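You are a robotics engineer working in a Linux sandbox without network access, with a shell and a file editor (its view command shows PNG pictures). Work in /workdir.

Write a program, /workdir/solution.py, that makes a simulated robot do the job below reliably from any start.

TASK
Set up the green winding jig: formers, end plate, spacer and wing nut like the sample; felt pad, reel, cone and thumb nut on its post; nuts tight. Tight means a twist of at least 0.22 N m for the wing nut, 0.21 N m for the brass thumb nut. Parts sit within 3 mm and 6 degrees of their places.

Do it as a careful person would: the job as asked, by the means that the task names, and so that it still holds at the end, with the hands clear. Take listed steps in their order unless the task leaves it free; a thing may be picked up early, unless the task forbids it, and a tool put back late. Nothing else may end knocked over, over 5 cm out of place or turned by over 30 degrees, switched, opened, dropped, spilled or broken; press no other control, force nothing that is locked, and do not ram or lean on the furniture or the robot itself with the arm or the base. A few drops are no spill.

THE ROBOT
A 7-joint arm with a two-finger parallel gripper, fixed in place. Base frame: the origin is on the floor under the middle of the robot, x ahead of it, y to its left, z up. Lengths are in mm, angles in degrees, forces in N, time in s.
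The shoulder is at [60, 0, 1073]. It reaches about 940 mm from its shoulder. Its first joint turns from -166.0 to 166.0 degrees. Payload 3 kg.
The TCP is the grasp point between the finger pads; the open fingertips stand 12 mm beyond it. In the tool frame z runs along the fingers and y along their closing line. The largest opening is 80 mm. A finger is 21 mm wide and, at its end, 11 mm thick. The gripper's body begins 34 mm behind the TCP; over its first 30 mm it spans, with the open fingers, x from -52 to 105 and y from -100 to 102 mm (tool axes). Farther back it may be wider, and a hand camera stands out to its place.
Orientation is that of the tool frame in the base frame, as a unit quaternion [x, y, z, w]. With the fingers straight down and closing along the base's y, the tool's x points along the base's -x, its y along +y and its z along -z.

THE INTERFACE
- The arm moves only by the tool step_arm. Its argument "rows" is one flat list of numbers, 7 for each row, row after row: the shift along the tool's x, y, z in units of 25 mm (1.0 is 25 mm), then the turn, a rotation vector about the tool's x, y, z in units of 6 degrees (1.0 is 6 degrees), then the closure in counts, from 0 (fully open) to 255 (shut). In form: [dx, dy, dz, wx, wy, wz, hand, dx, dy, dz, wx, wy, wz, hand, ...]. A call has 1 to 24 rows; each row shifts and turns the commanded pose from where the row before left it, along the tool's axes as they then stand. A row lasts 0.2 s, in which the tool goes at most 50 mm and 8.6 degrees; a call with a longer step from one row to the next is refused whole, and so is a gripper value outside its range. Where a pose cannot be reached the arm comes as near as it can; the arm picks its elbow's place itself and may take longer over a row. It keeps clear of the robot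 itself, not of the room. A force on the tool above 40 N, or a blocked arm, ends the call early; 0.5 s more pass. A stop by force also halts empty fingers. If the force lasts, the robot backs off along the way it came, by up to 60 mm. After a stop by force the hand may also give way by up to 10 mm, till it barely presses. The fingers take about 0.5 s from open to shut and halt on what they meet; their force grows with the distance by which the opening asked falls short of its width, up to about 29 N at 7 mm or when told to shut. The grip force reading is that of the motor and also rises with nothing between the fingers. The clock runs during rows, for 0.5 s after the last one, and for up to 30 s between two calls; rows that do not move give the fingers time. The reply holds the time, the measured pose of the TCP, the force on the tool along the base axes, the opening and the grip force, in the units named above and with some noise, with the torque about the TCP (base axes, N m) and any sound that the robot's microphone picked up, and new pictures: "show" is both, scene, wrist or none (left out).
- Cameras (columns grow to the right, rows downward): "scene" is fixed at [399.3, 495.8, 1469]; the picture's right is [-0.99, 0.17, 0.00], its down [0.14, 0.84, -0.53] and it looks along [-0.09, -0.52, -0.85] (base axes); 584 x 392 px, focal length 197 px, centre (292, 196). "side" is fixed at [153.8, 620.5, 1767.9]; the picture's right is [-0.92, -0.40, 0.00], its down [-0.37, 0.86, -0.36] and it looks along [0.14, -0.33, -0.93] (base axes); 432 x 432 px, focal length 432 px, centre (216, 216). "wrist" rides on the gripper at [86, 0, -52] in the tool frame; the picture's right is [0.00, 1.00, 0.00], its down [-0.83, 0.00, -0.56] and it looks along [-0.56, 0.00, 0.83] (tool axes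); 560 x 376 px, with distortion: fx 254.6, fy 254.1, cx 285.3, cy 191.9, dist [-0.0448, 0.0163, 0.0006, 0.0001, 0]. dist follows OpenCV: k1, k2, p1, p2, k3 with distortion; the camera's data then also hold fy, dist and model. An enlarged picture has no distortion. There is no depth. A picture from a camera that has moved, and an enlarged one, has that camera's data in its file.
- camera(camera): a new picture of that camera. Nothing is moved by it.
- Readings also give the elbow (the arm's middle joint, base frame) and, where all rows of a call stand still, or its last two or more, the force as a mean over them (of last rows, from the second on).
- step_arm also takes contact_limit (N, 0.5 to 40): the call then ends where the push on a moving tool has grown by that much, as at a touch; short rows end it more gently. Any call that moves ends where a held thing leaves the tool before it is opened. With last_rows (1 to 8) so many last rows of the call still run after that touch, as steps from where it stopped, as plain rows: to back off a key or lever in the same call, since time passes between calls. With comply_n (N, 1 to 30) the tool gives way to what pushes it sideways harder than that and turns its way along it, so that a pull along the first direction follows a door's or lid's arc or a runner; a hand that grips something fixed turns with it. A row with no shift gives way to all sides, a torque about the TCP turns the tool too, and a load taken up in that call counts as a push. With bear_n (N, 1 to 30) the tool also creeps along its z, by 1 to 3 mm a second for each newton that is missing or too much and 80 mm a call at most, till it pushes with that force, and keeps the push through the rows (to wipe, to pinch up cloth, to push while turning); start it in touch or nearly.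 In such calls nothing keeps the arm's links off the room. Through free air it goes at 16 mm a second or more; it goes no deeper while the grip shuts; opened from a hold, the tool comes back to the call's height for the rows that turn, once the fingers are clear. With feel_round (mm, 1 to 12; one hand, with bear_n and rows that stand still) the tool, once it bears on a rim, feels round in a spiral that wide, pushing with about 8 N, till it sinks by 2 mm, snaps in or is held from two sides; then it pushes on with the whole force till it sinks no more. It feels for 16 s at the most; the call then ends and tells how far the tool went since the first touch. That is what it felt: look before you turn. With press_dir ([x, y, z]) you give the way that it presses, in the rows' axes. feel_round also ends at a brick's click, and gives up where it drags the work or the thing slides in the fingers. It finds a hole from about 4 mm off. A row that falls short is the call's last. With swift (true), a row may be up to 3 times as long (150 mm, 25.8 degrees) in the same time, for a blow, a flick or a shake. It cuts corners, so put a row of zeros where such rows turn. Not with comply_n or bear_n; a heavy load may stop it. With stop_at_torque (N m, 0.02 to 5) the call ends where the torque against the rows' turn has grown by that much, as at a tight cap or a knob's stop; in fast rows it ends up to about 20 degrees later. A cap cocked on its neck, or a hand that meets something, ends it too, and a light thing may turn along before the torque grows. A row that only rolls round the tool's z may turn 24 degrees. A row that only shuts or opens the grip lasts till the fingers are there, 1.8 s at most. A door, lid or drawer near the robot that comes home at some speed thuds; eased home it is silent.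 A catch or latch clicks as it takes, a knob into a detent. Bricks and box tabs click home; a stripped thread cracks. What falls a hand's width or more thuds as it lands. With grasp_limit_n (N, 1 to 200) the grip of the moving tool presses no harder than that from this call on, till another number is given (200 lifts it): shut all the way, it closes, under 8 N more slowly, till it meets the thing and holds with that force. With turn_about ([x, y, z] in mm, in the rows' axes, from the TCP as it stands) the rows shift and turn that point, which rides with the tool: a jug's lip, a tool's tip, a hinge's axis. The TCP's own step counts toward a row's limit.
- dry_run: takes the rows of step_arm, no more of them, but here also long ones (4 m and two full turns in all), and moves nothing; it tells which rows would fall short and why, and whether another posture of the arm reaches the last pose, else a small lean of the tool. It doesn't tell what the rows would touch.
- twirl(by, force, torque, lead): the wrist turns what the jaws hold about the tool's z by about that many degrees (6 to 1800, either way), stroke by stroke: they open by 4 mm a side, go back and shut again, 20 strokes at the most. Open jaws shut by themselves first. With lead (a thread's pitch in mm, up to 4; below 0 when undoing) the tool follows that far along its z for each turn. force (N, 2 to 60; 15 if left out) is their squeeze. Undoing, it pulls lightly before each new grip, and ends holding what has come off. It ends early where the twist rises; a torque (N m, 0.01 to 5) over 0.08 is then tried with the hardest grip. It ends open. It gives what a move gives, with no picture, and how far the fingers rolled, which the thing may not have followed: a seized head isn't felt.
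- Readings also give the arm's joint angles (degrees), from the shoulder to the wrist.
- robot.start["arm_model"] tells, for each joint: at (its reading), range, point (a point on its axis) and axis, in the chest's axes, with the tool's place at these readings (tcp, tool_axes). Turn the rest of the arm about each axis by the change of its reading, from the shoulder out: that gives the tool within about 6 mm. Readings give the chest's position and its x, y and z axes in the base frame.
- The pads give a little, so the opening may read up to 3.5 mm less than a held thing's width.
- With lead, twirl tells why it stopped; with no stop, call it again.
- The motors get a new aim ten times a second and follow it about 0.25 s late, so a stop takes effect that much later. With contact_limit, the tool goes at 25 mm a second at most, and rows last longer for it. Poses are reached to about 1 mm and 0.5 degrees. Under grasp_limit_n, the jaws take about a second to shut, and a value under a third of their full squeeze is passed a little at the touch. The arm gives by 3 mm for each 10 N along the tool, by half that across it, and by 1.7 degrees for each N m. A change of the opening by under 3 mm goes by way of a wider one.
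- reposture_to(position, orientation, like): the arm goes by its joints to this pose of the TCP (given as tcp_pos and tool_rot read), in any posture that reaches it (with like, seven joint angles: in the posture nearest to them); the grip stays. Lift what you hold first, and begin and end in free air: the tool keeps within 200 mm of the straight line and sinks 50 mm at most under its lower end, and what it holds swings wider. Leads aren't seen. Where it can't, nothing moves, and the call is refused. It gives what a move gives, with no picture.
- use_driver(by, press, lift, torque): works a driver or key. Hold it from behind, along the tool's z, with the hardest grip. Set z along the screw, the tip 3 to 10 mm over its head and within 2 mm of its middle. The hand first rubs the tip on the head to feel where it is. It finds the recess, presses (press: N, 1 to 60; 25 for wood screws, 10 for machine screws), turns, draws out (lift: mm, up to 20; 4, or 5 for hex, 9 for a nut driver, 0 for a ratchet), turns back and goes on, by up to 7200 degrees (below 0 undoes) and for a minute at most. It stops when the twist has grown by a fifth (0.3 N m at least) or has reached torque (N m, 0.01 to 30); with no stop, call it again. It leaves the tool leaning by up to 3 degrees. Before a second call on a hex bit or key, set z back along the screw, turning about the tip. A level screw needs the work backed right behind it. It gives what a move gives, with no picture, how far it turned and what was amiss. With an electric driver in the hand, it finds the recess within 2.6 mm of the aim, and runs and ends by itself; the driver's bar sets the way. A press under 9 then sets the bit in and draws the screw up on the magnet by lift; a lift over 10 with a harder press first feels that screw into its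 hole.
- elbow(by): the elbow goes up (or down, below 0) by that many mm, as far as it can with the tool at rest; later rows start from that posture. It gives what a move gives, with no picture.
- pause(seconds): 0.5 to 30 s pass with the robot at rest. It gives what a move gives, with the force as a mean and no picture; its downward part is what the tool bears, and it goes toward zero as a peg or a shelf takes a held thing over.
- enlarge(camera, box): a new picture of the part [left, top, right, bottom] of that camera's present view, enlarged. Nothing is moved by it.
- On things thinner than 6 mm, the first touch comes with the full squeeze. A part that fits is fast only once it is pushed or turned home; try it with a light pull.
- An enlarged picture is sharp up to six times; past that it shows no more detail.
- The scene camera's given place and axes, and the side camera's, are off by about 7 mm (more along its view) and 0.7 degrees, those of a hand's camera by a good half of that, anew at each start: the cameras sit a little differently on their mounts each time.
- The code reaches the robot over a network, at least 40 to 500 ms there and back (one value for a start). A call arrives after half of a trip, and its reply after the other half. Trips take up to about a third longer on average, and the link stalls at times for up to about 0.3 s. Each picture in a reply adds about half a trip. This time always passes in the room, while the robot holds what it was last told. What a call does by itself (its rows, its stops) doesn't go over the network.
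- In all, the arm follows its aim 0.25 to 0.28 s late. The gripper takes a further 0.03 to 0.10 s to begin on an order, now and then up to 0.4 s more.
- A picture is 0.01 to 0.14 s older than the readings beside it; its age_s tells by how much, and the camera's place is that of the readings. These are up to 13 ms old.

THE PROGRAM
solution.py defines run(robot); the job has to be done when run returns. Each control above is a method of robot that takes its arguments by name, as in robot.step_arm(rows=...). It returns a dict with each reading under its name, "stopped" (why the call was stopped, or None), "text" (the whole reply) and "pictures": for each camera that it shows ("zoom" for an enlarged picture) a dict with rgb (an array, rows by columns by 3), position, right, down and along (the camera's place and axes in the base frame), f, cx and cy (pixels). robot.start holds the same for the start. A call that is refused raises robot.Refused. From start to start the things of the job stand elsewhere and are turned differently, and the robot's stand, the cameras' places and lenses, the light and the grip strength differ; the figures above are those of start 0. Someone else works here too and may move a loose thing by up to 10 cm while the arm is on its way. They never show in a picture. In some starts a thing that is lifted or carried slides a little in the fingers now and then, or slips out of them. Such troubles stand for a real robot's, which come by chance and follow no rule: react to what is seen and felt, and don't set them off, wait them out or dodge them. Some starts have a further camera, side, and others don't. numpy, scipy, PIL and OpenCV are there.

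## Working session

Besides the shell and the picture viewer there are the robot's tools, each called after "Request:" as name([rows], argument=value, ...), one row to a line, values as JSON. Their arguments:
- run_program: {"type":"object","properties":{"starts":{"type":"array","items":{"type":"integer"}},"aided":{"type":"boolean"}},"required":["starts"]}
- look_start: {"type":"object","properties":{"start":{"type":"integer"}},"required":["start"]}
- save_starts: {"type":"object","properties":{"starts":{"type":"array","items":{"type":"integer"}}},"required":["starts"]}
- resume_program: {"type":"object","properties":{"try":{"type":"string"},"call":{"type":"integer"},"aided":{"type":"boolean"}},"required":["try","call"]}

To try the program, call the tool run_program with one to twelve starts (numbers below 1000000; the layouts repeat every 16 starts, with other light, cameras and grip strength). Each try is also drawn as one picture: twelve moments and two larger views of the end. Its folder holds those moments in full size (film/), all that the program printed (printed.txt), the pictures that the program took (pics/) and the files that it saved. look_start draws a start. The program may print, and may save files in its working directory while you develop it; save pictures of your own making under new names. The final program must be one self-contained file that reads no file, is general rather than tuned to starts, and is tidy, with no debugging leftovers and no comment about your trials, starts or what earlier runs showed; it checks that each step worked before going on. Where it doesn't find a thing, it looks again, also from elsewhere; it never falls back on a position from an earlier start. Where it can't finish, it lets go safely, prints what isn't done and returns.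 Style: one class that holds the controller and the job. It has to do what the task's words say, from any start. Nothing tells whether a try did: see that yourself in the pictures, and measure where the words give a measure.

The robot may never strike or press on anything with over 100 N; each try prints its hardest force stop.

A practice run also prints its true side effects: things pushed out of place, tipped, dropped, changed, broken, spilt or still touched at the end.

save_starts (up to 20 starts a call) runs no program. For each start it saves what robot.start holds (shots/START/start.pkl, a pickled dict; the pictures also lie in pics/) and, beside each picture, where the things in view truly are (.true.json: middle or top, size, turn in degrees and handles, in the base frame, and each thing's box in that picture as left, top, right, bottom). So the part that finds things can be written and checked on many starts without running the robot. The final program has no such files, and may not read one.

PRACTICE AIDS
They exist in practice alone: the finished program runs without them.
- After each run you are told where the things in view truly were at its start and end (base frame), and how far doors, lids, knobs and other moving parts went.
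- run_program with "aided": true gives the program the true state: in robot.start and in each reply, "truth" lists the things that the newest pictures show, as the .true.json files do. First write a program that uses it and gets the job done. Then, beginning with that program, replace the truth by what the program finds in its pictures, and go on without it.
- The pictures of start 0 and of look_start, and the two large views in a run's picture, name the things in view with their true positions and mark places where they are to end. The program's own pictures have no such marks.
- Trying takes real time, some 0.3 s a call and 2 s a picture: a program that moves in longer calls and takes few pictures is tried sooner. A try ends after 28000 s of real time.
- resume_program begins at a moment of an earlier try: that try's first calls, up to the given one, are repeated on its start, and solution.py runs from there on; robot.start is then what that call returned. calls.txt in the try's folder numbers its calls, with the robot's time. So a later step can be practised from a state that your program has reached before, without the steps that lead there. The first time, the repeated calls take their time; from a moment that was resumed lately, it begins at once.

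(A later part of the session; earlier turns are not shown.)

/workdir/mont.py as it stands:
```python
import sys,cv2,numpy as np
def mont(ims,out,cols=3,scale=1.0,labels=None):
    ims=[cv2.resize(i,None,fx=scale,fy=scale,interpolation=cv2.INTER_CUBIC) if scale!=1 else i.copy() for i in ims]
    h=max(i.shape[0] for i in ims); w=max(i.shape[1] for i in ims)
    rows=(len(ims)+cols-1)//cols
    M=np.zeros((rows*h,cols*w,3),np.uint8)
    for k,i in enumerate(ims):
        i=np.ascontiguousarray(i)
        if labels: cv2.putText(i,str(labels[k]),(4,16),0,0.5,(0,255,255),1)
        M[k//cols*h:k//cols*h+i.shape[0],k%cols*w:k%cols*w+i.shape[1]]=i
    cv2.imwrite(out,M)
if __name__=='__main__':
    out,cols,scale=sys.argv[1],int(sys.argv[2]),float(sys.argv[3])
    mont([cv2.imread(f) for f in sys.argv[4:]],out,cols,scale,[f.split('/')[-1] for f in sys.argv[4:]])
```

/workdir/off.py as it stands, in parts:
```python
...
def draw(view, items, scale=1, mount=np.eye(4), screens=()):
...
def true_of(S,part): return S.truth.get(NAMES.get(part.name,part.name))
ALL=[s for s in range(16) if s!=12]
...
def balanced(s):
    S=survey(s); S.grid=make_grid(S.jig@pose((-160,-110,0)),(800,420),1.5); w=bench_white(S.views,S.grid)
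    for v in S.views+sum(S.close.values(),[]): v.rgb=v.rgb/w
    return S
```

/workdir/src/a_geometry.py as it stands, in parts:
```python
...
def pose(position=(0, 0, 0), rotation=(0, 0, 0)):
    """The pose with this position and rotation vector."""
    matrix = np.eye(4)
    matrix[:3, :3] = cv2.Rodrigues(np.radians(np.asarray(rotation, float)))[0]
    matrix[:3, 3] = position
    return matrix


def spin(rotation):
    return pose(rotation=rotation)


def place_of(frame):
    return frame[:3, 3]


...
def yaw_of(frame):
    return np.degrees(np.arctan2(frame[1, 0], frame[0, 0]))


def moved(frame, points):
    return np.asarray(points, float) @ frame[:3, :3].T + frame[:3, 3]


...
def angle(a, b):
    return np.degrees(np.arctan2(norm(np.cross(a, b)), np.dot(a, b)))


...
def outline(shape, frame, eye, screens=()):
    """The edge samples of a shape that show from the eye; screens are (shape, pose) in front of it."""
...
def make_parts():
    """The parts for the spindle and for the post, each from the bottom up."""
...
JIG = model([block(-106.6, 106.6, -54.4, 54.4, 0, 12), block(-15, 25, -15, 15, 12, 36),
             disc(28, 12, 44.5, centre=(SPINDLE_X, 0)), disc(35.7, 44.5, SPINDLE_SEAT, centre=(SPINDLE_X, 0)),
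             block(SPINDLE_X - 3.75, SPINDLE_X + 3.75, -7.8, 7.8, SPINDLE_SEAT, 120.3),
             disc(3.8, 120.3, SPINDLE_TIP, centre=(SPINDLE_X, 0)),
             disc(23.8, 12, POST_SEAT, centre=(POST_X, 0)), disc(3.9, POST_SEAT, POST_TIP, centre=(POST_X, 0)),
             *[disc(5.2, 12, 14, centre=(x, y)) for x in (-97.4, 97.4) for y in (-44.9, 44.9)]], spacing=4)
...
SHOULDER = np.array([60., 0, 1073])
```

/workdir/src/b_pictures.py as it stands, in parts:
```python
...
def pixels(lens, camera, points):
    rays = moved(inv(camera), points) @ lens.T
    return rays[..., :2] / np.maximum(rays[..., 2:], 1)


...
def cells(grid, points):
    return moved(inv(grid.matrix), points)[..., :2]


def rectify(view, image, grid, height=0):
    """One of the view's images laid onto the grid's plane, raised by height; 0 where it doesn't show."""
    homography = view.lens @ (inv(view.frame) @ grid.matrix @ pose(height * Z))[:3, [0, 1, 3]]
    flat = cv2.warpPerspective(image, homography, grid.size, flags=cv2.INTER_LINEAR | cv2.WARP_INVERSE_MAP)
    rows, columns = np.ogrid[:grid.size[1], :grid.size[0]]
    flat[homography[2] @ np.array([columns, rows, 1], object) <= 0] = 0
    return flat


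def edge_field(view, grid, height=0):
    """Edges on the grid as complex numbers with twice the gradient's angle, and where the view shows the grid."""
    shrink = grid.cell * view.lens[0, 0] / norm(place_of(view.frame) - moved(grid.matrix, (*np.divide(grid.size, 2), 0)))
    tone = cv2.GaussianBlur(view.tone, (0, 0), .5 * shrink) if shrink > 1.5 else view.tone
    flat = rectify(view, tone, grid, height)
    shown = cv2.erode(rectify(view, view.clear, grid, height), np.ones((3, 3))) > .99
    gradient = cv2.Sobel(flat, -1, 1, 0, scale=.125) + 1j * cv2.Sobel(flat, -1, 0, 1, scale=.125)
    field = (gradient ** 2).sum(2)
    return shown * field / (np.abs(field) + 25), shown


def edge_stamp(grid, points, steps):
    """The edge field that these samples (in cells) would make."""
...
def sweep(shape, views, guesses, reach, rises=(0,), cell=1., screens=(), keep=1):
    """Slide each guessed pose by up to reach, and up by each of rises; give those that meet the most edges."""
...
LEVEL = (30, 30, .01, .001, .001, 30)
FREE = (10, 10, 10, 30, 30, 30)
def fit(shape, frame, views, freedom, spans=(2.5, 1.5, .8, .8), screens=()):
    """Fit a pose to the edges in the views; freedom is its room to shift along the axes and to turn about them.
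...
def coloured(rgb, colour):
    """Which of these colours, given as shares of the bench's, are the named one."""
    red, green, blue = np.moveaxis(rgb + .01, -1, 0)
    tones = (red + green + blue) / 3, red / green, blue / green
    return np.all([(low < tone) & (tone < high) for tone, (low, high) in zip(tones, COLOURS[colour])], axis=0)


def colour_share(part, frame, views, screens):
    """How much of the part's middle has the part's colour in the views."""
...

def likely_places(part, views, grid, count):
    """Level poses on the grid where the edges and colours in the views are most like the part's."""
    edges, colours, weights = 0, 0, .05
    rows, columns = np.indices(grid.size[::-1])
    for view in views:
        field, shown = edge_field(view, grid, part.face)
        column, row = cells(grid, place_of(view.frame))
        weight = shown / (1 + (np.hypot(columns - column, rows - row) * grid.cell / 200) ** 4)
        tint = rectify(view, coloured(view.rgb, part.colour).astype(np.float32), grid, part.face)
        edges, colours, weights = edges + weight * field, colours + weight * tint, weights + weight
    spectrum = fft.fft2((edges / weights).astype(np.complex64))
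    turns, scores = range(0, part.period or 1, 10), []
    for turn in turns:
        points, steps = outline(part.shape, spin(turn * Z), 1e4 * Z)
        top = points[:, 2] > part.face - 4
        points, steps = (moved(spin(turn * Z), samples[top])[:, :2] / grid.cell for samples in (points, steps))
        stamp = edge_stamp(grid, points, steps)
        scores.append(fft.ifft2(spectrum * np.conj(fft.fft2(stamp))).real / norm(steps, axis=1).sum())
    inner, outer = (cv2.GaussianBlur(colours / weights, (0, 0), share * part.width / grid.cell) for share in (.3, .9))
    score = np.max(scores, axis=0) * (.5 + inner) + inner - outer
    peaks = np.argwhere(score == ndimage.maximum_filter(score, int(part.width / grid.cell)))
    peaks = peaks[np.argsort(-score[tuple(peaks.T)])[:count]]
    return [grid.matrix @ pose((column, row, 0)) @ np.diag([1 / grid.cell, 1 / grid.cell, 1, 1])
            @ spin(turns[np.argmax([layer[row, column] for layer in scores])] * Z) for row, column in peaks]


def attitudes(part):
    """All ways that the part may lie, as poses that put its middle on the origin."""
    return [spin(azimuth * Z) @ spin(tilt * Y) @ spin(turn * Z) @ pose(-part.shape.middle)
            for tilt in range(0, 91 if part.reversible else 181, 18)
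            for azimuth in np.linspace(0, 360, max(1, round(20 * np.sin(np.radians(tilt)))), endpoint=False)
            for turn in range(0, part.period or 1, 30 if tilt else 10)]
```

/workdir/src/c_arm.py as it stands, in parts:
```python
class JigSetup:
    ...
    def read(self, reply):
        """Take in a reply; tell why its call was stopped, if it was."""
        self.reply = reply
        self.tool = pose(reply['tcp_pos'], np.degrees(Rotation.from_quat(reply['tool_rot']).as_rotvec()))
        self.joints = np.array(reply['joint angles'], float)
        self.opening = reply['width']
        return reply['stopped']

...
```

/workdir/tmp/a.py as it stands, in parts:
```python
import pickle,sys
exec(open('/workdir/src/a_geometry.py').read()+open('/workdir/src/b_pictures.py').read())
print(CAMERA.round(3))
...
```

```bash
cd /workdir && python3 - <<'E'
s=open('src/b_pictures.py').read()
a=s.index("def likely_places"); b=s.index("def attitudes")
s=s[:a]+'''def mosaic(views, grid, height):
    """The views' edges and colours, blended on the grid's plane raised by height."""
    edges, rgb, weights = 0, 0, .02
    rows, columns = np.indices(grid.size[::-1], np.float32)
    for view in views:
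        field, shown = edge_field(view, grid, height)
        column, row = map(float, cells(grid, place_of(view.frame)))
        weight = shown / (1 + (((columns - column) ** 2 + (rows - row) ** 2) * (grid.cell / 180) ** 2) ** 2)
        edges, weights = edges + weight * field, weights + weight
        rgb = rgb + weight[..., None] * rectify(view, view.rgb, grid, height)
    return Record(grid=grid, spectrum=fft.fft2(edges / weights), rgb=rgb / weights[..., None])


def likely_places(part, plan, count):
    """Level poses where the edges and colours of a mosaic are most like those of the part's top."""
    grid, turns, scores = plan.grid, range(0, part.period or 1, 10), []
    for turn in turns:
        points, steps = outline(part.shape, spin(turn * Z), 1e4 * Z)
        top = points[:, 2] > part.face - 4
        points, steps = (moved(spin(turn * Z), samples[top])[:, :2] / grid.cell for samples in (points, steps))
        stamp = edge_stamp(grid, points, steps)
        scores.append(fft.ifft2(plan.spectrum * np.conj(fft.fft2(stamp))).real / norm(steps, axis=1).sum())
    tint = coloured(plan.rgb, part.colour).astype(np.float32)
    inner, outer = (cv2.GaussianBlur(tint, (0, 0), share * part.width / grid.cell) for share in (.3, .9))
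    score = np.max(scores, axis=0) * (.3 + inner) + (inner - outer) * (part.colour != 'grey')
    peaks = np.argwhere(score == ndimage.maximum_filter(score, int(1.5 * part.shape.radius / grid.cell)))
    peaks = peaks[np.argsort(-score[tuple(peaks.T)])[:count]]
    return [pose(moved(grid.matrix, (column, row, 0)),
                 (yaw_of(grid.matrix) + turns[np.argmax([layer[row, column] for layer in scores])]) * Z)
            for row, column in peaks]


'''+s[b:]
s=s.replace("""    rows, columns = np.ogrid[:grid.size[1], :grid.size[0]]
    flat[homography[2] @ np.array([columns, rows, 1], object) <= 0] = 0
    return flat
""","""    across, down, depth = homography[2]
    flat[across * np.arange(grid.size[0]) <= -depth - down * np.arange(grid.size[1])[:, None]] = 0
    return flat
""")
s=s.replace("""    gradient = cv2.Sobel(flat, -1, 1, 0, scale=.125) + 1j * cv2.Sobel(flat, -1, 0, 1, scale=.125)
    field = (gradient ** 2).sum(2)
""","""    across, down = cv2.Sobel(flat, -1, 1, 0, scale=.125), cv2.Sobel(flat, -1, 0, 1, scale=.125)
    ones = np.ones(3, np.float32)
    field = (across ** 2 - down ** 2) @ ones + 2j * ((across * down) @ ones)
""")
open('src/b_pictures.py','w').write(s)
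E
cat > tmp/t5.py <<'E'
exec(open('/workdir/off.py').read())
for s in map(int,sys.argv[1:]):
    S=balanced(s); t0=time.time()
    plans={h:mosaic(S.views,S.grid,h) for h in (9,15,44)}; t1=time.time()
    for p in sum(make_parts(),[]):
        t=true_of(S,p); c=np.array(t['centre'])
        L=likely_places(p,plans[min(plans,key=lambda h:abs(h-p.face))],4); out=[]; res=[]
        for g in L:
            near=sorted(S.views,key=lambda v:norm((place_of(v.frame)-place_of(g))[:2]))[:3]
            f=fit(p.shape,g,near,LEVEL,screens=[(JIG,S.jig)])
            d=norm((place_of(f.frame)-c)[:2]); res.append((d<12,f.support))
            out.append('%s%4.0f s%.2f e%4.0f c%.2f'%('*' if d<12 else ' ',d,f.support,f.evidence,colour_share(p,f.frame,near,[(JIG,S.jig)])))
        if not res[0][0] or res[0][1]<.7 or max(r[1] for r in res[1:])>.6: print(s,'%-15s t%3d'%(p.name,t['tilt']),' |'.join(out))
    print('time %.1f %.1f'%(t1-t0,time.time()-t1))
E
(python3 tmp/t5.py 0 1 2 3 4 5 6 7 > tmp/o1.txt &  python3 tmp/t5.py 8 9 10 11 13 14 15 > tmp/o2.txt; wait); cat tmp/o1.txt tmp/o2.txt
```

```text
0 end plate       t  0 *   1 s0.92 e 237 c0.97 |  428 s0.70 e 140 c0.88 |  208 s0.43 e  33 c0.87 |  122 s0.49 e  57 c0.86
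0 cone            t 37 *   2 s0.63 e  55 c0.99 |  222 s0.45 e  13 c0.94 |  279 s0.44 e  12 c0.55 |  228 s0.34 e  -2 c0.69
0 thumb nut       t 50 *   2 s0.64 e  54 c0.92 |  465 s0.44 e  11 c0.27 |  286 s0.13 e -44 c0.89 |  276 s0.21 e -27 c0.78
time 3.1 6.0
1 spacer          t  0 *   1 s0.65 e  47 c1.00 |  483 s0.35 e   1 c0.84 |  434 s0.08 e -42 c0.95 |  313 s0.20 e -21 c0.55
1 wing nut        t  0 *   1 s0.60 e  58 c1.00 |  394 s0.39 e   6 c0.62 |  353 s0.32 e  -5 c0.82 |  374 s0.44 e  13 c1.00
1 cone            t  0 *   1 s0.68 e  66 c1.00 |  177 s0.27 e -15 c0.97 |  340 s0.10 e -45 c0.42 |  341 s0.09 e -53 c0.33
1 thumb nut       t  0 *   2 s0.67 e  64 c0.80 |  706 s0.32 e  -6 c0.97 |  706 s0.30 e  -7 c0.91 |  687 s0.29 e  -8 c0.99
time 3.1 7.2
2 cone            t 90 *   7 s0.46 e  21 c0.86 |  193 s0.42 e   5 c1.00 |  525 s0.33 e  -3 c0.96 |  218 s0.42 e  12 c0.77
time 2.0 5.6
3 end plate       t  0 *   0 s0.86 e 206 c1.00 |  413 s0.61 e  76 c0.86 |  188 s0.45 e  41 c0.65 |  148 s0.55 e  69 c0.85
time 2.5 7.5
4 thumb nut       t 90 *   0 s0.51 e  24 c0.65 |  291 s0.12 e -46 c0.68 |  291 s0.21 e -27 c0.55 |  203 s0.22 e -23 c0.38
time 3.1 7.2
5 end plate       t  0 *   1 s0.85 e 157 c1.00 |  341 s0.63 e 110 c0.84 |  178 s0.51 e  65 c0.91 |  198 s0.48 e  49 c0.93
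5 wing nut        t  0 *   1 s0.69 e  76 c1.00 |  190 s0.34 e  -1 c0.83 |  197 s0.34 e  -2 c1.00 |  156 s0.46 e  16 c0.95
time 3.0 7.5
6 wing nut        t  0   286 s0.33 e  -2 c0.95 |*   1 s0.74 e  86 c0.97 |  251 s0.34 e  -1 c1.00 |  254 s0.38 e   5 c1.00
time 3.5 6.6
7 thumb nut       t  0 *   2 s0.77 e  80 c0.78 |  204 s0.70 e  66 c0.00 |  587 s0.16 e -31 c0.19 |  374 s0.25 e -21 c0.24
time 2.8 5.5
time 3.4 7.6
9 wing nut        t  0 *   1 s0.62 e  61 c0.91 |  626 s0.26 e -21 c0.96 |  535 s0.42 e  16 c1.00 |  551 s0.38 e   7 c1.00
9 thumb nut       t 26 *   1 s0.64 e  57 c0.98 |  560 s0.30 e -10 c0.62 |  534 s0.33 e  -5 c0.93 |  651 s0.39 e   5 c0.73
time 2.6 6.6
10 spacer          t  0 *   1 s0.68 e  51 c1.00 |  182 s0.41 e  11 c0.83 |  423 s0.57 e  35 c1.00 |  430 s0.44 e   6 c1.00
10 wing nut        t  0 *   1 s0.66 e  45 c1.00 |  630 s0.27 e -23 c0.99 |  581 s0.25 e -29 c1.00 |  678 s0.28 e  -7 c1.00
10 cone            t  0 *   2 s0.70 e  69 c1.00 |  688 s0.37 e   3 c0.97 |  116 s0.33 e  -2 c0.94 |  730 s0.23 e -16 c0.61
time 2.1 7.2
11 end plate       t  0 *   1 s0.87 e 191 c0.98 |  395 s0.61 e 105 c0.86 |  169 s0.52 e  67 c0.73 |  131 s0.49 e  57 c0.84
time 3.5 7.7
13 end plate       t  0 *   1 s0.87 e 200 c0.96 |  448 s0.61 e 108 c0.70 |  233 s0.47 e  48 c0.73 |  182 s0.49 e  52 c0.81
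time 3.0 6.7
14 end plate       t  0   549 s0.63 e  97 c0.91 |  302 s0.51 e  64 c0.81 |  211 s0.48 e  56 c0.94 |*   1 s0.82 e 178 c0.81
14 spacer          t  0 *   1 s0.77 e  68 c1.00 |  304 s0.39 e   6 c0.80 |  193 s0.61 e  27 c0.94 |  543 s0.39 e   3 c0.91
14 thumb nut       t  0 *   3 s0.50 e  26 c0.88 |  573 s0.39 e   4 c0.95 |  159 s0.12 e -47 c0.64 |  259 s0.27 e -17 c0.45
time 2.4 6.9
15 wing nut        t  0   710 s0.27 e -22 c0.99 |  616 s0.40 e  11 c1.00 |  653 s0.31 e  -8 c1.00 |  582 s0.50 e  37 c1.00
15 cone            t  0   626 s0.44 e  18 c0.79 |*   4 s0.43 e  12 c0.94 |  611 s0.32 e  -4 c0.98 |  292 s0.34 e  -2 c1.00
15 thumb nut       t 45 *   2 s0.60 e  37 c0.94 |  407 s0.34 e  -2 c0.67 |  429 s0.43 e  17 c0.66 |  433 s0.43 e  15 c0.66
time 2.7 7.3
```

```bash
cd /workdir && cat > tmp/t6.py <<'E'
exec(open('/workdir/off.py').read())
ims=[]
for s in ALL:
    S=balanced(s); t0=time.time()
    p=make_parts()[0][-1]
    t=true_of(S,p); c=np.array(t['centre'])
    out=[]
    for h in (8.5,12):
        plan=mosaic(S.views,S.grid,h)
        L=likely_places(p,plan,40)
        out.append([i for i,g in enumerate(L) if norm((place_of(g)-c)[:2])<8])
    print(s,out)
    u=cells(S.grid,c).astype(int)
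    ims.append(cv2.resize((plan.rgb[u[1]-20:u[1]+20,u[0]-20:u[0]+20,::-1]*190).clip(0,255).astype(np.uint8),None,fx=4,fy=4,interpolation=cv2.INTER_CUBIC))
    e=fft.ifft2(plan.spectrum)[u[1]-20:u[1]+20,u[0]-20:u[0]+20]
    ims.append(cv2.resize(cv2.cvtColor((np.abs(e)*255).astype(np.uint8),cv2.COLOR_GRAY2BGR),None,fx=4,fy=4,interpolation=cv2.INTER_CUBIC))
    v=S.close['wing nut'][0]; im=draw(v,[]) if 0 else (v.rgb[:,:,::-1]*190).clip(0,255).astype(np.uint8)
    h,w=im.shape[:2]; ims.append(cv2.resize(im[h//2-110:h//2+110,w//2-110:w//2+110],(160,160)))
mont(ims,'tmp/m.png',9,1)
E
python3 tmp/t6.py
```

```text
0 [[0], [0]]
1 [[0], [2]]
2 [[0], [0]]
3 [[0], [0]]
4 [[0], [0]]
5 [[0], [4]]
6 [[1], [2]]
7 [[0], [0]]
8 [[0], [0]]
9 [[0], [0]]
10 [[0], [0]]
11 [[0], [0]]
13 [[0], [0]]
14 [[0], [0]]
15 [[4], [15]]
```

View /workdir/tmp/m.png

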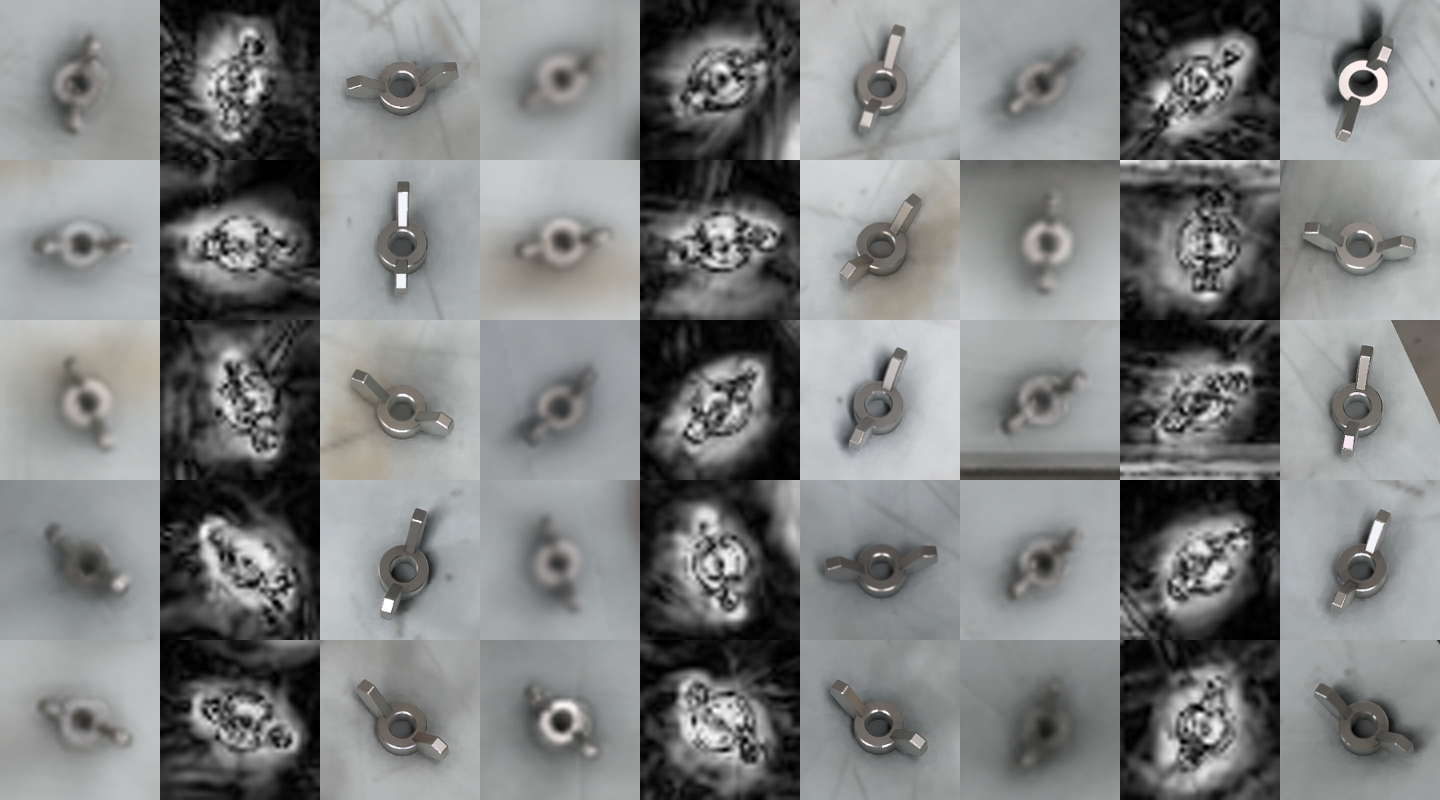

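```bash
cd /workdir && python3 - <<'E'
s=open('src/b_pictures.py').read()
s=s.replace("""    return Record(grid=grid, spectrum=fft.fft2(edges / weights), rgb=rgb / weights[..., None])""","""    edges = edges / weights
    return Record(grid=grid, spectrum=fft.fft2(edges), busy=np.abs(edges), rgb=rgb / weights[..., None])""")
a=s.index("    tint = coloured(plan.rgb"); b=s.index("    peaks = np.argwhere")
s=s[:a]+'''    tint = coloured(plan.rgb, part.colour).astype(np.float32)
    patch = plan.busy if part.colour == 'grey' else tint
    tint, inner, outer = (cv2.GaussianBlur(layer, (0, 0), share * part.width / grid.cell)
                          for layer, share in ((tint, .3), (patch, .3), (patch, 1)))
    score = np.max(scores, axis=0) * (.3 + tint) + (inner - outer) * tint
'''+s[b:]
open('src/b_pictures.py','w').write(s)
E
cat > tmp/t7.py <<'E'
exec(open('/workdir/off.py').read())
ims=[]
for s in map(int,sys.argv[2:]):
    S=balanced(s)
    plans={h:mosaic(S.views,S.grid,h) for h in (9,15)}
    for p in sum(make_parts(),[]):
        t=true_of(S,p); c=np.array(t['centre'])
        if t['name'] not in S.close: continue
        L=likely_places(p,plans[min(plans,key=lambda h:abs(h-p.face))],12)
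        rank=[i for i,g in enumerate(L) if norm((place_of(g)-c)[:2])<12]
        vs=S.close[t['name']]; t0=time.time(); scr=[(JIG,S.jig)]
        g0=pose((c[0]+4,c[1]-5,760+p.shape.middle[2]))
        G=sweep(p.shape,vs,[g0@a for a in attitudes(p)],14,np.arange(-2,26,2.),cell=p.shape.radius/18,screens=scr,keep=8); t1=time.time()
        F=sorted([fit(p.shape,g,vs,FREE,screens=scr) for g in G],key=lambda f:-f.evidence); f=F[0]
        alt=[x for x in F if angle(x.frame[:3,2],f.frame[:3,2])>25]
        print(s,'%-10s t%3d'%(p.name,t['tilt']),rank,len(vs),'d',moved(f.frame,p.shape.middle)-c,'tilt %.1f s%.2f e%.0f c%.2f'%(angle(f.frame[:3,2],Z),f.support,f.evidence,colour_share(p,f.frame,vs,scr)),'alt',[(round(angle(x.frame[:3,2],Z)),round(x.evidence)) for x in alt[:1]],'%.1f %.1f'%(t1-t0,time.time()-t1))
        if t['tilt'] or c[2]>770:
            for v in vs:
                v.rgb=v.rgb*190; im=draw(v,[(p.shape,f.frame)],screens=scr); u=pixels(v.lens,v.frame,c).astype(int); ims.append(cv2.getRectSubPix(im,(200,200),(float(u[0]),float(u[1]))))
mont(ims,sys.argv[1],6,1)
E
(python3 tmp/t7.py tmp/m.png 0 1 2 3 4 5 6 7 > tmp/o1.txt &  python3 tmp/t7.py tmp/m2.png 8 9 10 11 13 14 15 > tmp/o2.txt; wait); cat tmp/o1.txt tmp/o2.txt; python3 mont.py tmp/m.png 1 1 tmp/m.png tmp/m2.png
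```

```text
0 spacer     t  0 [0] 3 d [ 0.06 -0.09 -0.17] tilt 0.6 s0.83 e71 c1.00 alt [] 1.3 0.6
0 wing nut   t  0 [0] 3 d [ 0.54 -0.03  0.85] tilt 0.3 s0.85 e103 c0.96 alt [] 18.1 0.8
0 cone       t 37 [0] 3 d [ 0.77 -0.57 -0.11] tilt 37.7 s0.74 e63 c1.00 alt [(142, 36)] 2.7 0.9
0 thumb nut  t 50 [0] 3 d [ 0.3  -0.59  0.03] tilt 52.0 s0.81 e77 c0.91 alt [(128, 39)] 2.9 1.0
1 spacer     t  0 [0] 3 d [1.04 0.24 0.47] tilt 0.9 s0.81 e68 c1.00 alt [] 1.3 0.7
1 wing nut   t  0 [0] 3 d [0.67 0.46 0.67] tilt 0.5 s0.80 e91 c0.97 alt [(35, 18)] 15.3 0.7
1 cone       t  0 [0] 3 d [0.49 0.65 0.38] tilt 0.4 s0.69 e58 c0.79 alt [(173, 19)] 2.3 1.0
1 thumb nut  t  0 [0] 3 d [ 0.24  1.5  -1.29] tilt 3.8 s0.74 e68 c0.71 alt [(177, 31)] 2.9 0.9
2 spacer     t  0 [0] 3 d [0.86 0.06 0.27] tilt 0.8 s0.77 e62 c1.00 alt [(28, 19)] 1.0 0.5
2 wing nut   t  0 [0] 3 d [ 0.62 -0.18  0.77] tilt 0.2 s0.83 e98 c0.90 alt [(32, 41)] 11.2 0.5
2 cone       t 90 [1] 3 d [1.44 0.31 0.33] tilt 90.0 s0.80 e74 c1.00 alt [(140, -4)] 1.9 0.5
2 thumb nut  t  0 [0] 3 d [ 1.43  0.21 -0.85] tilt 3.4 s0.75 e69 c0.72 alt [(176, 28)] 2.1 0.4
3 spacer     t  0 [0] 3 d [ 0.5  -0.58 -0.36] tilt 4.9 s0.79 e65 c0.94 alt [] 0.9 0.4
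3 wing nut   t  0 [0] 3 d [ 0.56 -0.76  0.55] tilt 0.3 s0.80 e88 c0.96 alt [] 11.9 0.6
3 cone       t  0 [0] 3 d [ 0.99 -0.91 -0.17] tilt 0.5 s0.80 e73 c0.79 alt [(176, 26)] 2.4 0.7
3 thumb nut  t  0 [0] 3 d [ 0.57 -0.17 -0.78] tilt 5.0 s0.77 e73 c0.92 alt [(174, 32)] 2.0 0.5
4 spacer     t  0 [0] 3 d [ 1.34 -0.3   0.15] tilt 4.3 s0.77 e63 c1.00 alt [] 1.9 0.7
4 wing nut   t  0 [0] 3 d [ 0.98 -0.24  0.39] tilt 0.4 s0.86 e102 c0.94 alt [(32, 34)] 17.3 1.0
4 cone       t  0 [0] 3 d [0.3  0.14 0.2 ] tilt 0.1 s0.89 e92 c0.56 alt [(176, 26)] 3.4 0.8
4 thumb nut  t 90 [0] 3 d [1.37 0.33 0.22] tilt 90.8 s0.74 e72 c0.82 alt [(139, 36)] 3.4 1.1
5 spacer     t  0 [0] 3 d [0.77 1.05 0.1 ] tilt 1.9 s0.73 e55 c0.98 alt [] 1.0 0.6
5 wing nut   t  0 [0] 3 d [0.09 1.24 0.62] tilt 0.5 s0.86 e105 c0.99 alt [] 14.8 0.6
5 cone       t  0 [0] 3 d [0.02 0.29 0.32] tilt 0.4 s0.86 e85 c0.74 alt [(168, 25)] 2.5 0.7
5 thumb nut  t  0 [0] 3 d [ 0.51  0.5  -0.78] tilt 4.6 s0.78 e74 c0.77 alt [(175, 37)] 2.3 0.7
6 spacer     t  0 [0] 3 d [-1.53 -0.11  0.11] tilt 0.8 s0.81 e67 c1.00 alt [] 1.1 0.6
6 wing nut   t  0 [0] 3 d [-1.31 -0.04  0.76] tilt 0.6 s0.86 e105 c0.99 alt [(26, 29)] 10.7 0.5
6 cone       t  0 [0] 3 d [-0.92 -0.37  0.34] tilt 0.2 s0.87 e89 c0.75 alt [(178, 46)] 2.0 0.5
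6 thumb nut  t  0 [0] 3 d [-1.62 -0.05 -0.42] tilt 5.0 s0.79 e75 c0.68 alt [(174, 36)] 1.8 0.5
7 spacer     t  0 [0] 3 d [-1.09  0.21  0.27] tilt 3.9 s0.78 e63 c1.00 alt [] 1.0 0.4
7 wing nut   t  0 [0] 3 d [-0.8   0.01  0.49] tilt 0.6 s0.82 e94 c0.97 alt [] 9.8 0.5
7 cone       t  0 [0] 3 d [-0.79  0.56  0.25] tilt 0.2 s0.80 e76 c0.73 alt [(176, 35)] 1.7 0.4
7 thumb nut  t  0 [0] 3 d [-1.33  0.16  0.03] tilt 4.9 s0.75 e69 c0.70 alt [(175, 29)] 2.1 0.6
8 spacer     t  0 [0] 3 d [0.26 0.39 0.54] tilt 3.3 s0.83 e71 c0.83 alt [] 1.4 0.7
8 wing nut   t  0 [1] 3 d [0.53 0.66 1.12] tilt 0.5 s0.87 e103 c0.94 alt [(27, 41)] 17.6 1.0
8 cone       t  0 [0] 3 d [-0.3   0.85  0.77] tilt 0.3 s0.90 e94 c0.89 alt [(177, 27)] 2.9 0.9
8 thumb nut  t  0 [0] 3 d [ 0.52  1.25 -0.6 ] tilt 4.5 s0.79 e76 c0.69 alt [(175, 37)] 3.0 0.9
9 spacer     t  0 [0] 3 d [-0.32  1.41  0.13] tilt 0.6 s0.74 e59 c1.00 alt [] 1.8 0.9
9 wing nut   t  0 [0] 2 d [-0.17  0.45  1.19] tilt 1.0 s0.84 e98 c0.85 alt [(167, 40)] 11.3 0.6
9 cone       t  0 [0] 3 d [-0.17  1.04  0.39] tilt 0.2 s0.92 e98 c0.98 alt [(177, 32)] 2.6 0.8
9 thumb nut  t 26 [0] 3 d [ 0.15  1.33 -0.18] tilt 30.0 s0.80 e77 c0.98 alt [(175, 7)] 2.9 0.7
10 spacer     t  0 [0] 3 d [ 0.72 -1.02  0.17] tilt 4.5 s0.78 e64 c1.00 alt [] 1.4 0.6
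10 wing nut   t  0 [0] 3 d [ 0.82 -0.88  0.46] tilt 0.6 s0.81 e97 c0.83 alt [] 11.5 0.6
10 cone       t  0 [0] 3 d [ 0.29 -1.21 -0.29] tilt 0.4 s0.90 e93 c0.99 alt [(177, 50)] 2.0 0.5
10 thumb nut  t  0 [0] 3 d [ 0.48 -1.34 -0.13] tilt 4.9 s0.79 e77 c0.69 alt [(176, 27)] 1.7 0.4
11 spacer     t  0 [0] 3 d [-0.15 -0.82  0.2 ] tilt 5.1 s0.81 e69 c1.00 alt [] 1.0 0.6
11 wing nut   t  0 [0] 3 d [-0.22  0.09  0.54] tilt 0.6 s0.87 e104 c0.81 alt [(33, 34)] 11.2 0.5
11 cone       t  0 [0] 3 d [-0.36 -0.87  0.21] tilt 0.2 s0.91 e96 c0.75 alt [(177, 22)] 1.9 0.6
11 thumb nut  t  0 [0] 3 d [-0.19 -0.63 -0.76] tilt 4.3 s0.79 e78 c0.68 alt [(175, 42)] 1.9 0.5
13 spacer     t  0 [0] 3 d [-0.13  0.27  0.2 ] tilt 1.4 s0.74 e58 c1.00 alt [(34, 15)] 1.3 0.4
13 wing nut   t  0 [0] 3 d [-0.27  0.67  0.58] tilt 0.9 s0.81 e92 c0.87 alt [(36, 35)] 15.9 1.0
13 cone       t  0 [0] 3 d [-0.51  0.72  0.22] tilt 0.3 s0.80 e76 c0.72 alt [(176, 20)] 3.0 0.8
13 thumb nut  t  0 [0] 3 d [-0.63  0.21  0.14] tilt 3.6 s0.78 e72 c0.65 alt [(175, 36)] 4.0 1.0
14 spacer     t  0 [0] 3 d [-1.91 -0.78  0.53] tilt 4.1 s0.78 e64 c1.00 alt [] 2.0 0.9
14 wing nut   t  0 [0] 3 d [-1.09 -0.77  0.41] tilt 0.4 s0.84 e99 c0.86 alt [(33, 28)] 13.8 0.7
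14 cone       t  0 [0] 3 d [-0.87  0.27  0.46] tilt 0.5 s0.88 e89 c0.73 alt [(178, 56)] 2.6 0.7
14 thumb nut  t  0 [0] 3 d [-1.27 -0.54 -0.7 ] tilt 5.4 s0.79 e78 c0.73 alt [(174, 35)] 2.2 0.6
15 spacer     t  0 [0] 3 d [-0.61 -0.45 -0.37] tilt 5.4 s0.71 e54 c1.00 alt [] 1.4 0.7
15 wing nut   t  0 [11] 3 d [-0.32 -1.03 -0.38] tilt 1.3 s0.64 e59 c0.77 alt [(148, 26)] 12.3 0.6
15 cone       t  0 [0] 3 d [-0.93 -0.04  0.41] tilt 0.5 s0.87 e87 c0.78 alt [(172, 26)] 1.8 0.5
15 thumb nut  t 45 [0] 3 d [-0.98 -0.85  0.05] tilt 46.5 s0.79 e74 c0.81 alt [(132, 56)] 2.1 0.7
```

View /workdir/tmp/m.png

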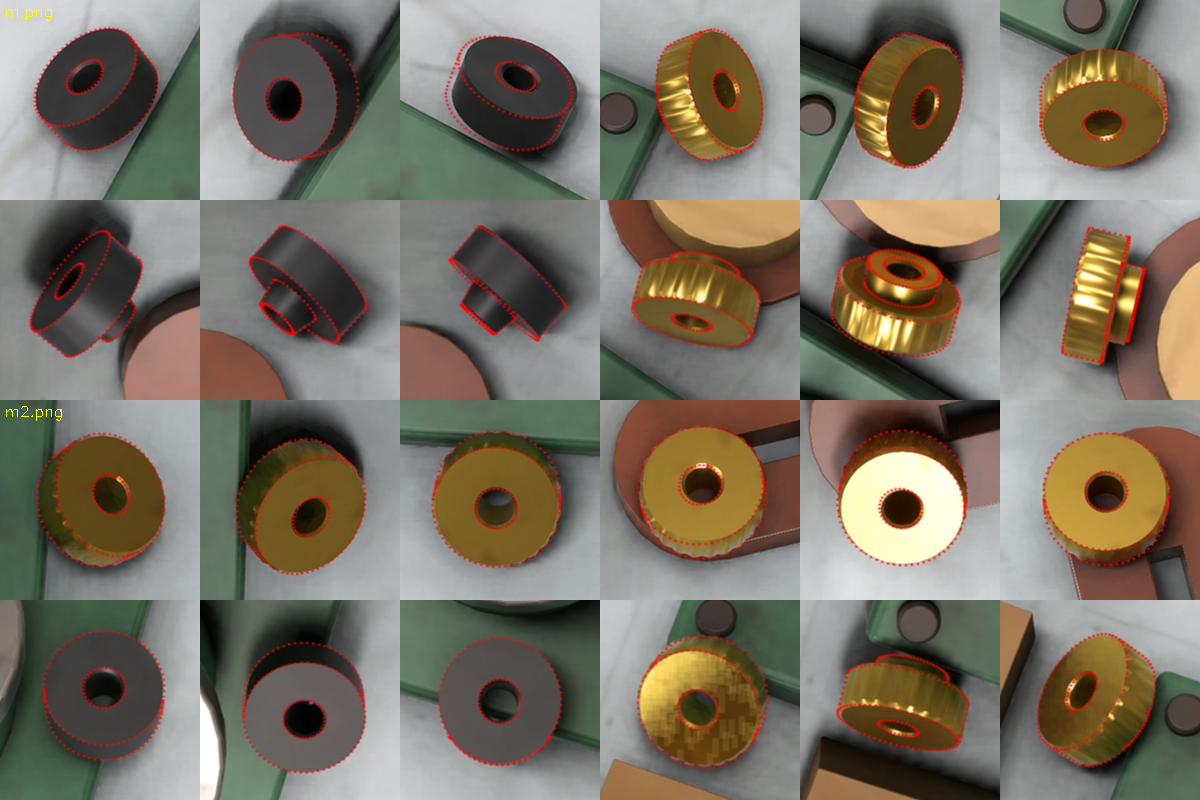

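```bash
cd /workdir && cat > tmp/t6.py <<'E'
exec(open('/workdir/off.py').read())
ims=[]
for s in (15,8):
    S=balanced(s); t0=time.time()
    p=make_parts()[0][-1]
    plan=mosaic(S.views,S.grid,9)
    L=likely_places(p,plan,14)
    im=(plan.rgb[:,:,::-1]*190).clip(0,255).astype(np.uint8).copy(); e=cv2.cvtColor((plan.busy*255).astype(np.uint8),cv2.COLOR_GRAY2BGR)
    for i,g in enumerate(L):
        u=cells(S.grid,place_of(g)).astype(int)
        for k in (im,e): cv2.circle(k,tuple(u),14,(0,0,255)); cv2.putText(k,str(i),tuple(u+14),0,.5,(0,0,255))
    ims+=[im,e]
mont(ims,'tmp/m.png',2,1)
E
python3 tmp/t6.py
```

```text
(no output)
```

View /workdir/tmp/m.png

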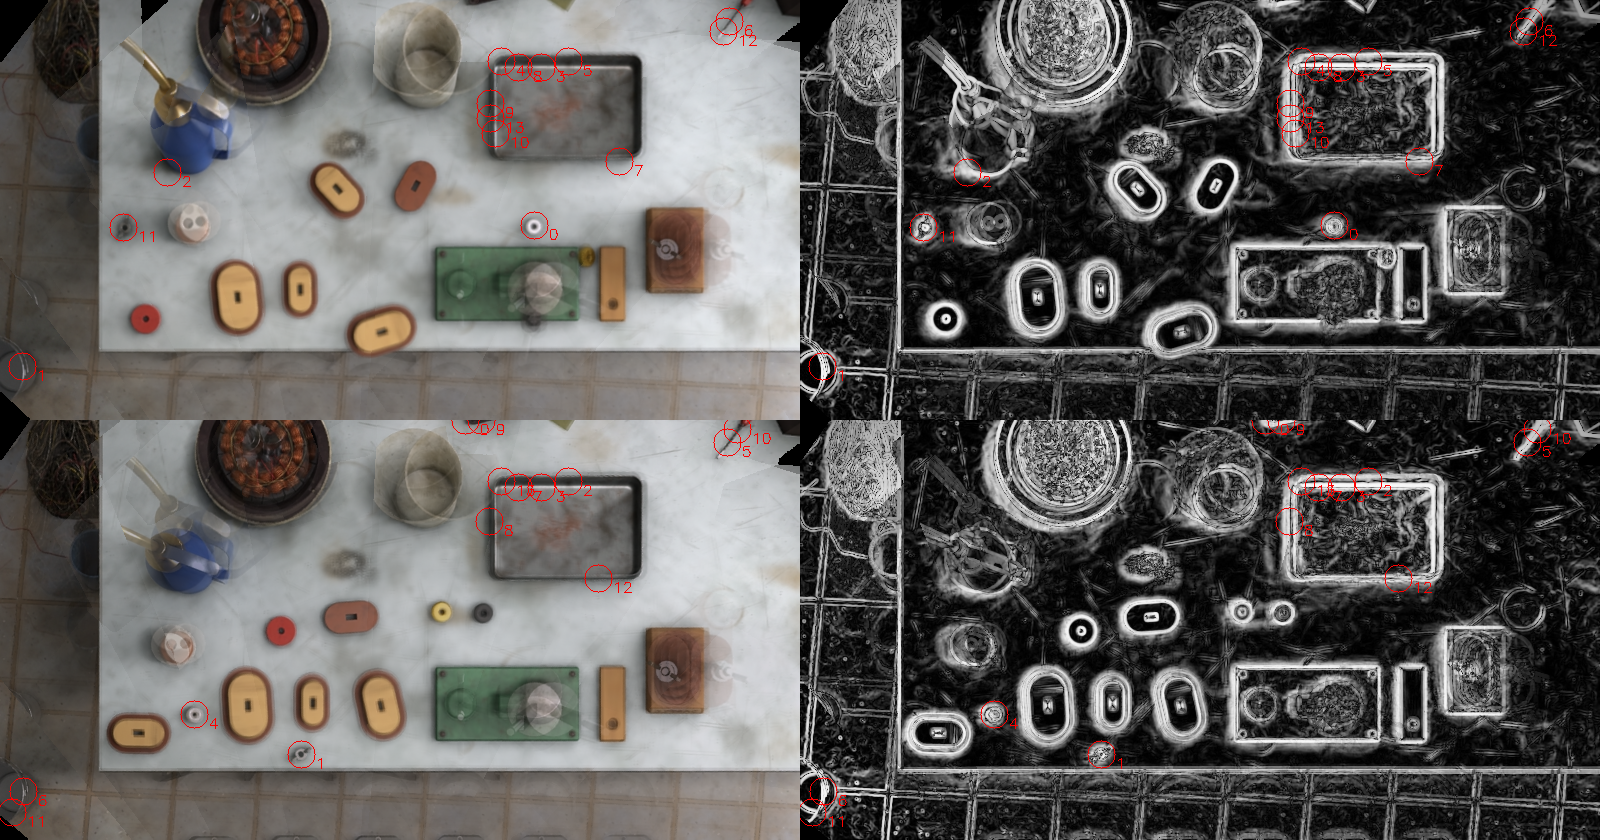

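```bash
cd /workdir && cat > tmp/t6.py <<'E'
exec(open('/workdir/off.py').read())
res={}
for s in ALL:
    S=balanced(s)
    for p in make_parts()[0][-2:]:
        plan=mosaic(S.views,S.grid,9 if p.period else 15); grid=S.grid; scores=[]
        for turn in range(0, p.period or 1, 10):
            points, steps = outline(p.shape, spin(turn * Z), 1e4 * Z)
            top = points[:, 2] > p.face - 4
            points, steps = (moved(spin(turn * Z), samples[top])[:, :2] / grid.cell for samples in (points, steps))
            scores.append(fft.ifft2(plan.spectrum * np.conj(fft.fft2(edge_stamp(grid, points, steps)))).real / norm(steps, axis=1).sum())
        E=np.max(scores,0); e=fft.ifft2(plan.spectrum); tint=coloured(plan.rgb,p.colour).astype(np.float32)
        G=lambda l,mm: ndimage.gaussian_filter(l,mm/grid.cell)
        R=p.shape.radius
        T=G(tint,.3*R)
        yy,xx=np.indices(E.shape); W=moved(grid.matrix,np.dstack([xx,yy,0*xx]))
        ok=norm(W[...,:2]-SHOULDER[:2],axis=2)<900
        for q in sum(make_parts(),[]):
            if q.name!=p.name and q.name!='wing nut': ok&=norm(W[...,:2]-true_of(S,q)['centre'][:2],axis=2)>12
        me=norm(W[...,:2]-true_of(S,p)['centre'][:2],axis=2)
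        V={'E':E*(.3+T),'E-st':(E-np.abs(G(e,.5*R)))*(.3+T),'E-st/2':(E-.5*np.abs(G(e,.5*R)))*(.3+T),
           'E+b-st':(E+G(plan.busy,.3*R)-G(plan.busy,R)-np.abs(G(e,.5*R)))*(.3+T),
           'b-st':(G(plan.busy,.3*R)-G(plan.busy,R)-np.abs(G(e,.5*R)))*(.3+T),
           'E+b-st2':(E+G(plan.busy,.3*R)-G(plan.busy,R)-np.abs(G(e,R)))*(.3+T)}
        for k,v in V.items():
            pk=(v==ndimage.maximum_filter(v,int(1.5*R/grid.cell)))&ok&(me>20)
            t=v[me<5].max(); res.setdefault((p.name,k),[]).append((int((v[pk]>t).sum()),t-v[pk].max()))
for k,v in res.items(): print(k,[a for a,b in v],np.array([b for a,b in v]))
E
python3 tmp/t6.py
```

```text
('spacer', 'E') [0, 0, 0, 0, 0, 0, 0, 0, 0, 0, 0, 0, 0, 0, 0] [0.65 0.69 0.77 0.66 0.62 0.61 0.65 0.68 0.67 0.65 0.67 0.76 0.85 0.52 0.81]
('spacer', 'E-st') [0, 0, 0, 0, 0, 0, 0, 0, 0, 0, 0, 0, 0, 0, 0] [0.74 0.7  0.81 0.66 0.61 0.62 0.65 0.7  0.77 0.86 0.77 0.79 0.83 0.69 0.84]
('spacer', 'E-st/2') [0, 0, 0, 0, 0, 0, 0, 0, 0, 0, 0, 0, 0, 0, 0] [0.74 0.7  0.79 0.68 0.62 0.62 0.65 0.69 0.76 0.79 0.78 0.8  0.84 0.61 0.84]
('spacer', 'E+b-st') [0, 0, 0, 0, 0, 0, 0, 0, 0, 0, 0, 0, 0, 0, 0] [1.03 1.09 1.16 1.02 1.06 0.98 1.19 1.07 0.99 1.24 0.99 1.12 1.22 0.9  1.31]
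('spacer', 'b-st') [0, 0, 0, 0, 0, 0, 0, 0, 0, 0, 0, 0, 0, 0, 0] [0.11 0.22 0.23 0.27 0.28 0.26 0.26 0.25 0.17 0.31 0.04 0.22 0.22 0.19 0.24]
('spacer', 'E+b-st2') [0, 0, 0, 0, 0, 0, 0, 0, 0, 0, 0, 0, 0, 0, 0] [1.01 1.11 1.1  1.03 1.03 0.97 1.12 1.07 0.95 1.21 1.01 1.14 1.12 0.78 1.29]
('wing nut', 'E') [0, 0, 0, 0, 0, 0, 1, 0, 0, 0, 0, 0, 0, 0, 1] [ 0.09  0.04  0.08  0.19  0.06  0.01 -0.01  0.05  0.06  0.13  0.11  0.03  0.08  0.13 -0.01]
('wing nut', 'E-st') [0, 3, 7, 2, 0, 1, 0, 5, 6, 3, 3, 13, 0, 0, 94] [ 0.03 -0.06 -0.03 -0.07  0.01 -0.    0.06 -0.04 -0.03 -0.04 -0.02 -0.07  0.03  0.03 -0.14]
('wing nut', 'E-st/2') [0, 0, 0, 0, 0, 0, 0, 0, 0, 0, 0, 0, 0, 0, 2] [ 0.12  0.05  0.1   0.07  0.12  0.06  0.11  0.05  0.09  0.08  0.09  0.07  0.1   0.1  -0.03]
('wing nut', 'E+b-st') [0, 0, 0, 0, 0, 0, 0, 0, 0, 0, 0, 0, 0, 0, 1] [ 0.19  0.11  0.14  0.19  0.28  0.15  0.27  0.1   0.02  0.22  0.2   0.14  0.14  0.41 -0.01]
('wing nut', 'b-st') [2, 4, 3, 7, 4, 2, 0, 17, 37, 2, 2, 6, 2, 0, 4] [-0.02 -0.11 -0.08 -0.06 -0.04 -0.07  0.04 -0.11 -0.18 -0.01 -0.03 -0.1  -0.08  0.16 -0.08]
('wing nut', 'E+b-st2') [0, 0, 0, 0, 0, 0, 0, 0, 1, 0, 0, 0, 0, 0, 0] [ 0.32  0.05  0.22  0.17  0.26  0.26  0.3   0.18 -0.02  0.26  0.18  0.17  0.18  0.4   0.03]
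```

```bash
cd /workdir && ls runs/015_start29 runs/020_start29 | head -30; grep -n "def " arm.py devlib.py | head -40; sed -n 1,12p runs/020_start29/calls.txt | cut -c1-250; wc -l runs/020_start29/calls.txt; cat tmp/a.py | head -60
```

```text
runs/015_start29:
calls.txt
film
film.png
log.txt
pics
printed.txt
solution.py

runs/020_start29:
calls.txt
end plate_table.pkl
film
film.png
log.txt
pics
printed.txt
solution.py
arm.py:3:    def __init__(s,robot):
arm.py:6:    def P(s,*a): print(*a,file=s.log,flush=True)
arm.py:7:    def take(s,r):
arm.py:9:    def sync(s): s.ap,s.aR=s.p.copy(),s.R.copy()
arm.py:10:    def rep(s,tag):
arm.py:12:    def path(s,poses,still=0,**k):
arm.py:27:    def go(s,p,R=None,step=40,turn=8,rv=None,**k):
arm.py:32:    def yawto(s,p,yaw,period=360,**k):
arm.py:37:    def grip(s,w,**k):
arm.py:39:    def shot(s,name,t,half):
arm.py:44:    def descend(s,xy,z,lim=4,step=3):
arm.py:53:def pick(a,n,tcp):
devlib.py:3:def down(yaw, lean=0.0):
devlib.py:9:    def __init__(s,robot):
devlib.py:11:    def sync(s):
devlib.py:13:    def rows_to(s,p,R,step=45,turn=8,p0=None,R0=None):
devlib.py:22:    def send(s,rows,show='none',**k):
devlib.py:27:    def go(s,p,R=None,step=45,turn=8,show='none',settle=0,**k):
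devlib.py:32:    def grip(s,h,**k):
devlib.py:34:    def save(s,name,r):
devlib.py:36:def ray(c,u,v):
devlib.py:39:def onz(c,u,v,z):
devlib.py:42:def look_pose(t,dist,yaw,lean=0):
devlib.py:45:def project(c,P):
devlib.py:53:def zoom(d,t,half,name=None):
devlib.py:61:    def __init__(s,st):
devlib.py:65:    def fk(s,q):
devlib.py:72:def truth(r):
1 1.6 s step_arm
2 3.8 s step_arm
3 4.5 s step_arm
4 5.5 s step_arm
5 7.0 s step_arm
6 10.4 s step_arm
7 13.6 s step_arm
8 15.1 s step_arm
9 15.1 s camera
10 15.2 s enlarge
11 16.3 s step_arm
12 17.8 s step_arm
496 runs/020_start29/calls.txt
import pickle,sys
exec(open('/workdir/src/a_geometry.py').read()+open('/workdir/src/b_pictures.py').read())
print(CAMERA.round(3))
for k in range(16):
    st=pickle.load(open(f'/workdir/shots/{k}/start.pkl','rb'))
    out=[]
    for n,p in st['pictures'].items():
        j=spot_jig(make_view(p)); out.append((n,None if j is None else (place_of(j)[:2].round().tolist(),round(yaw_of(j)%180))))
    print(k,out)
```

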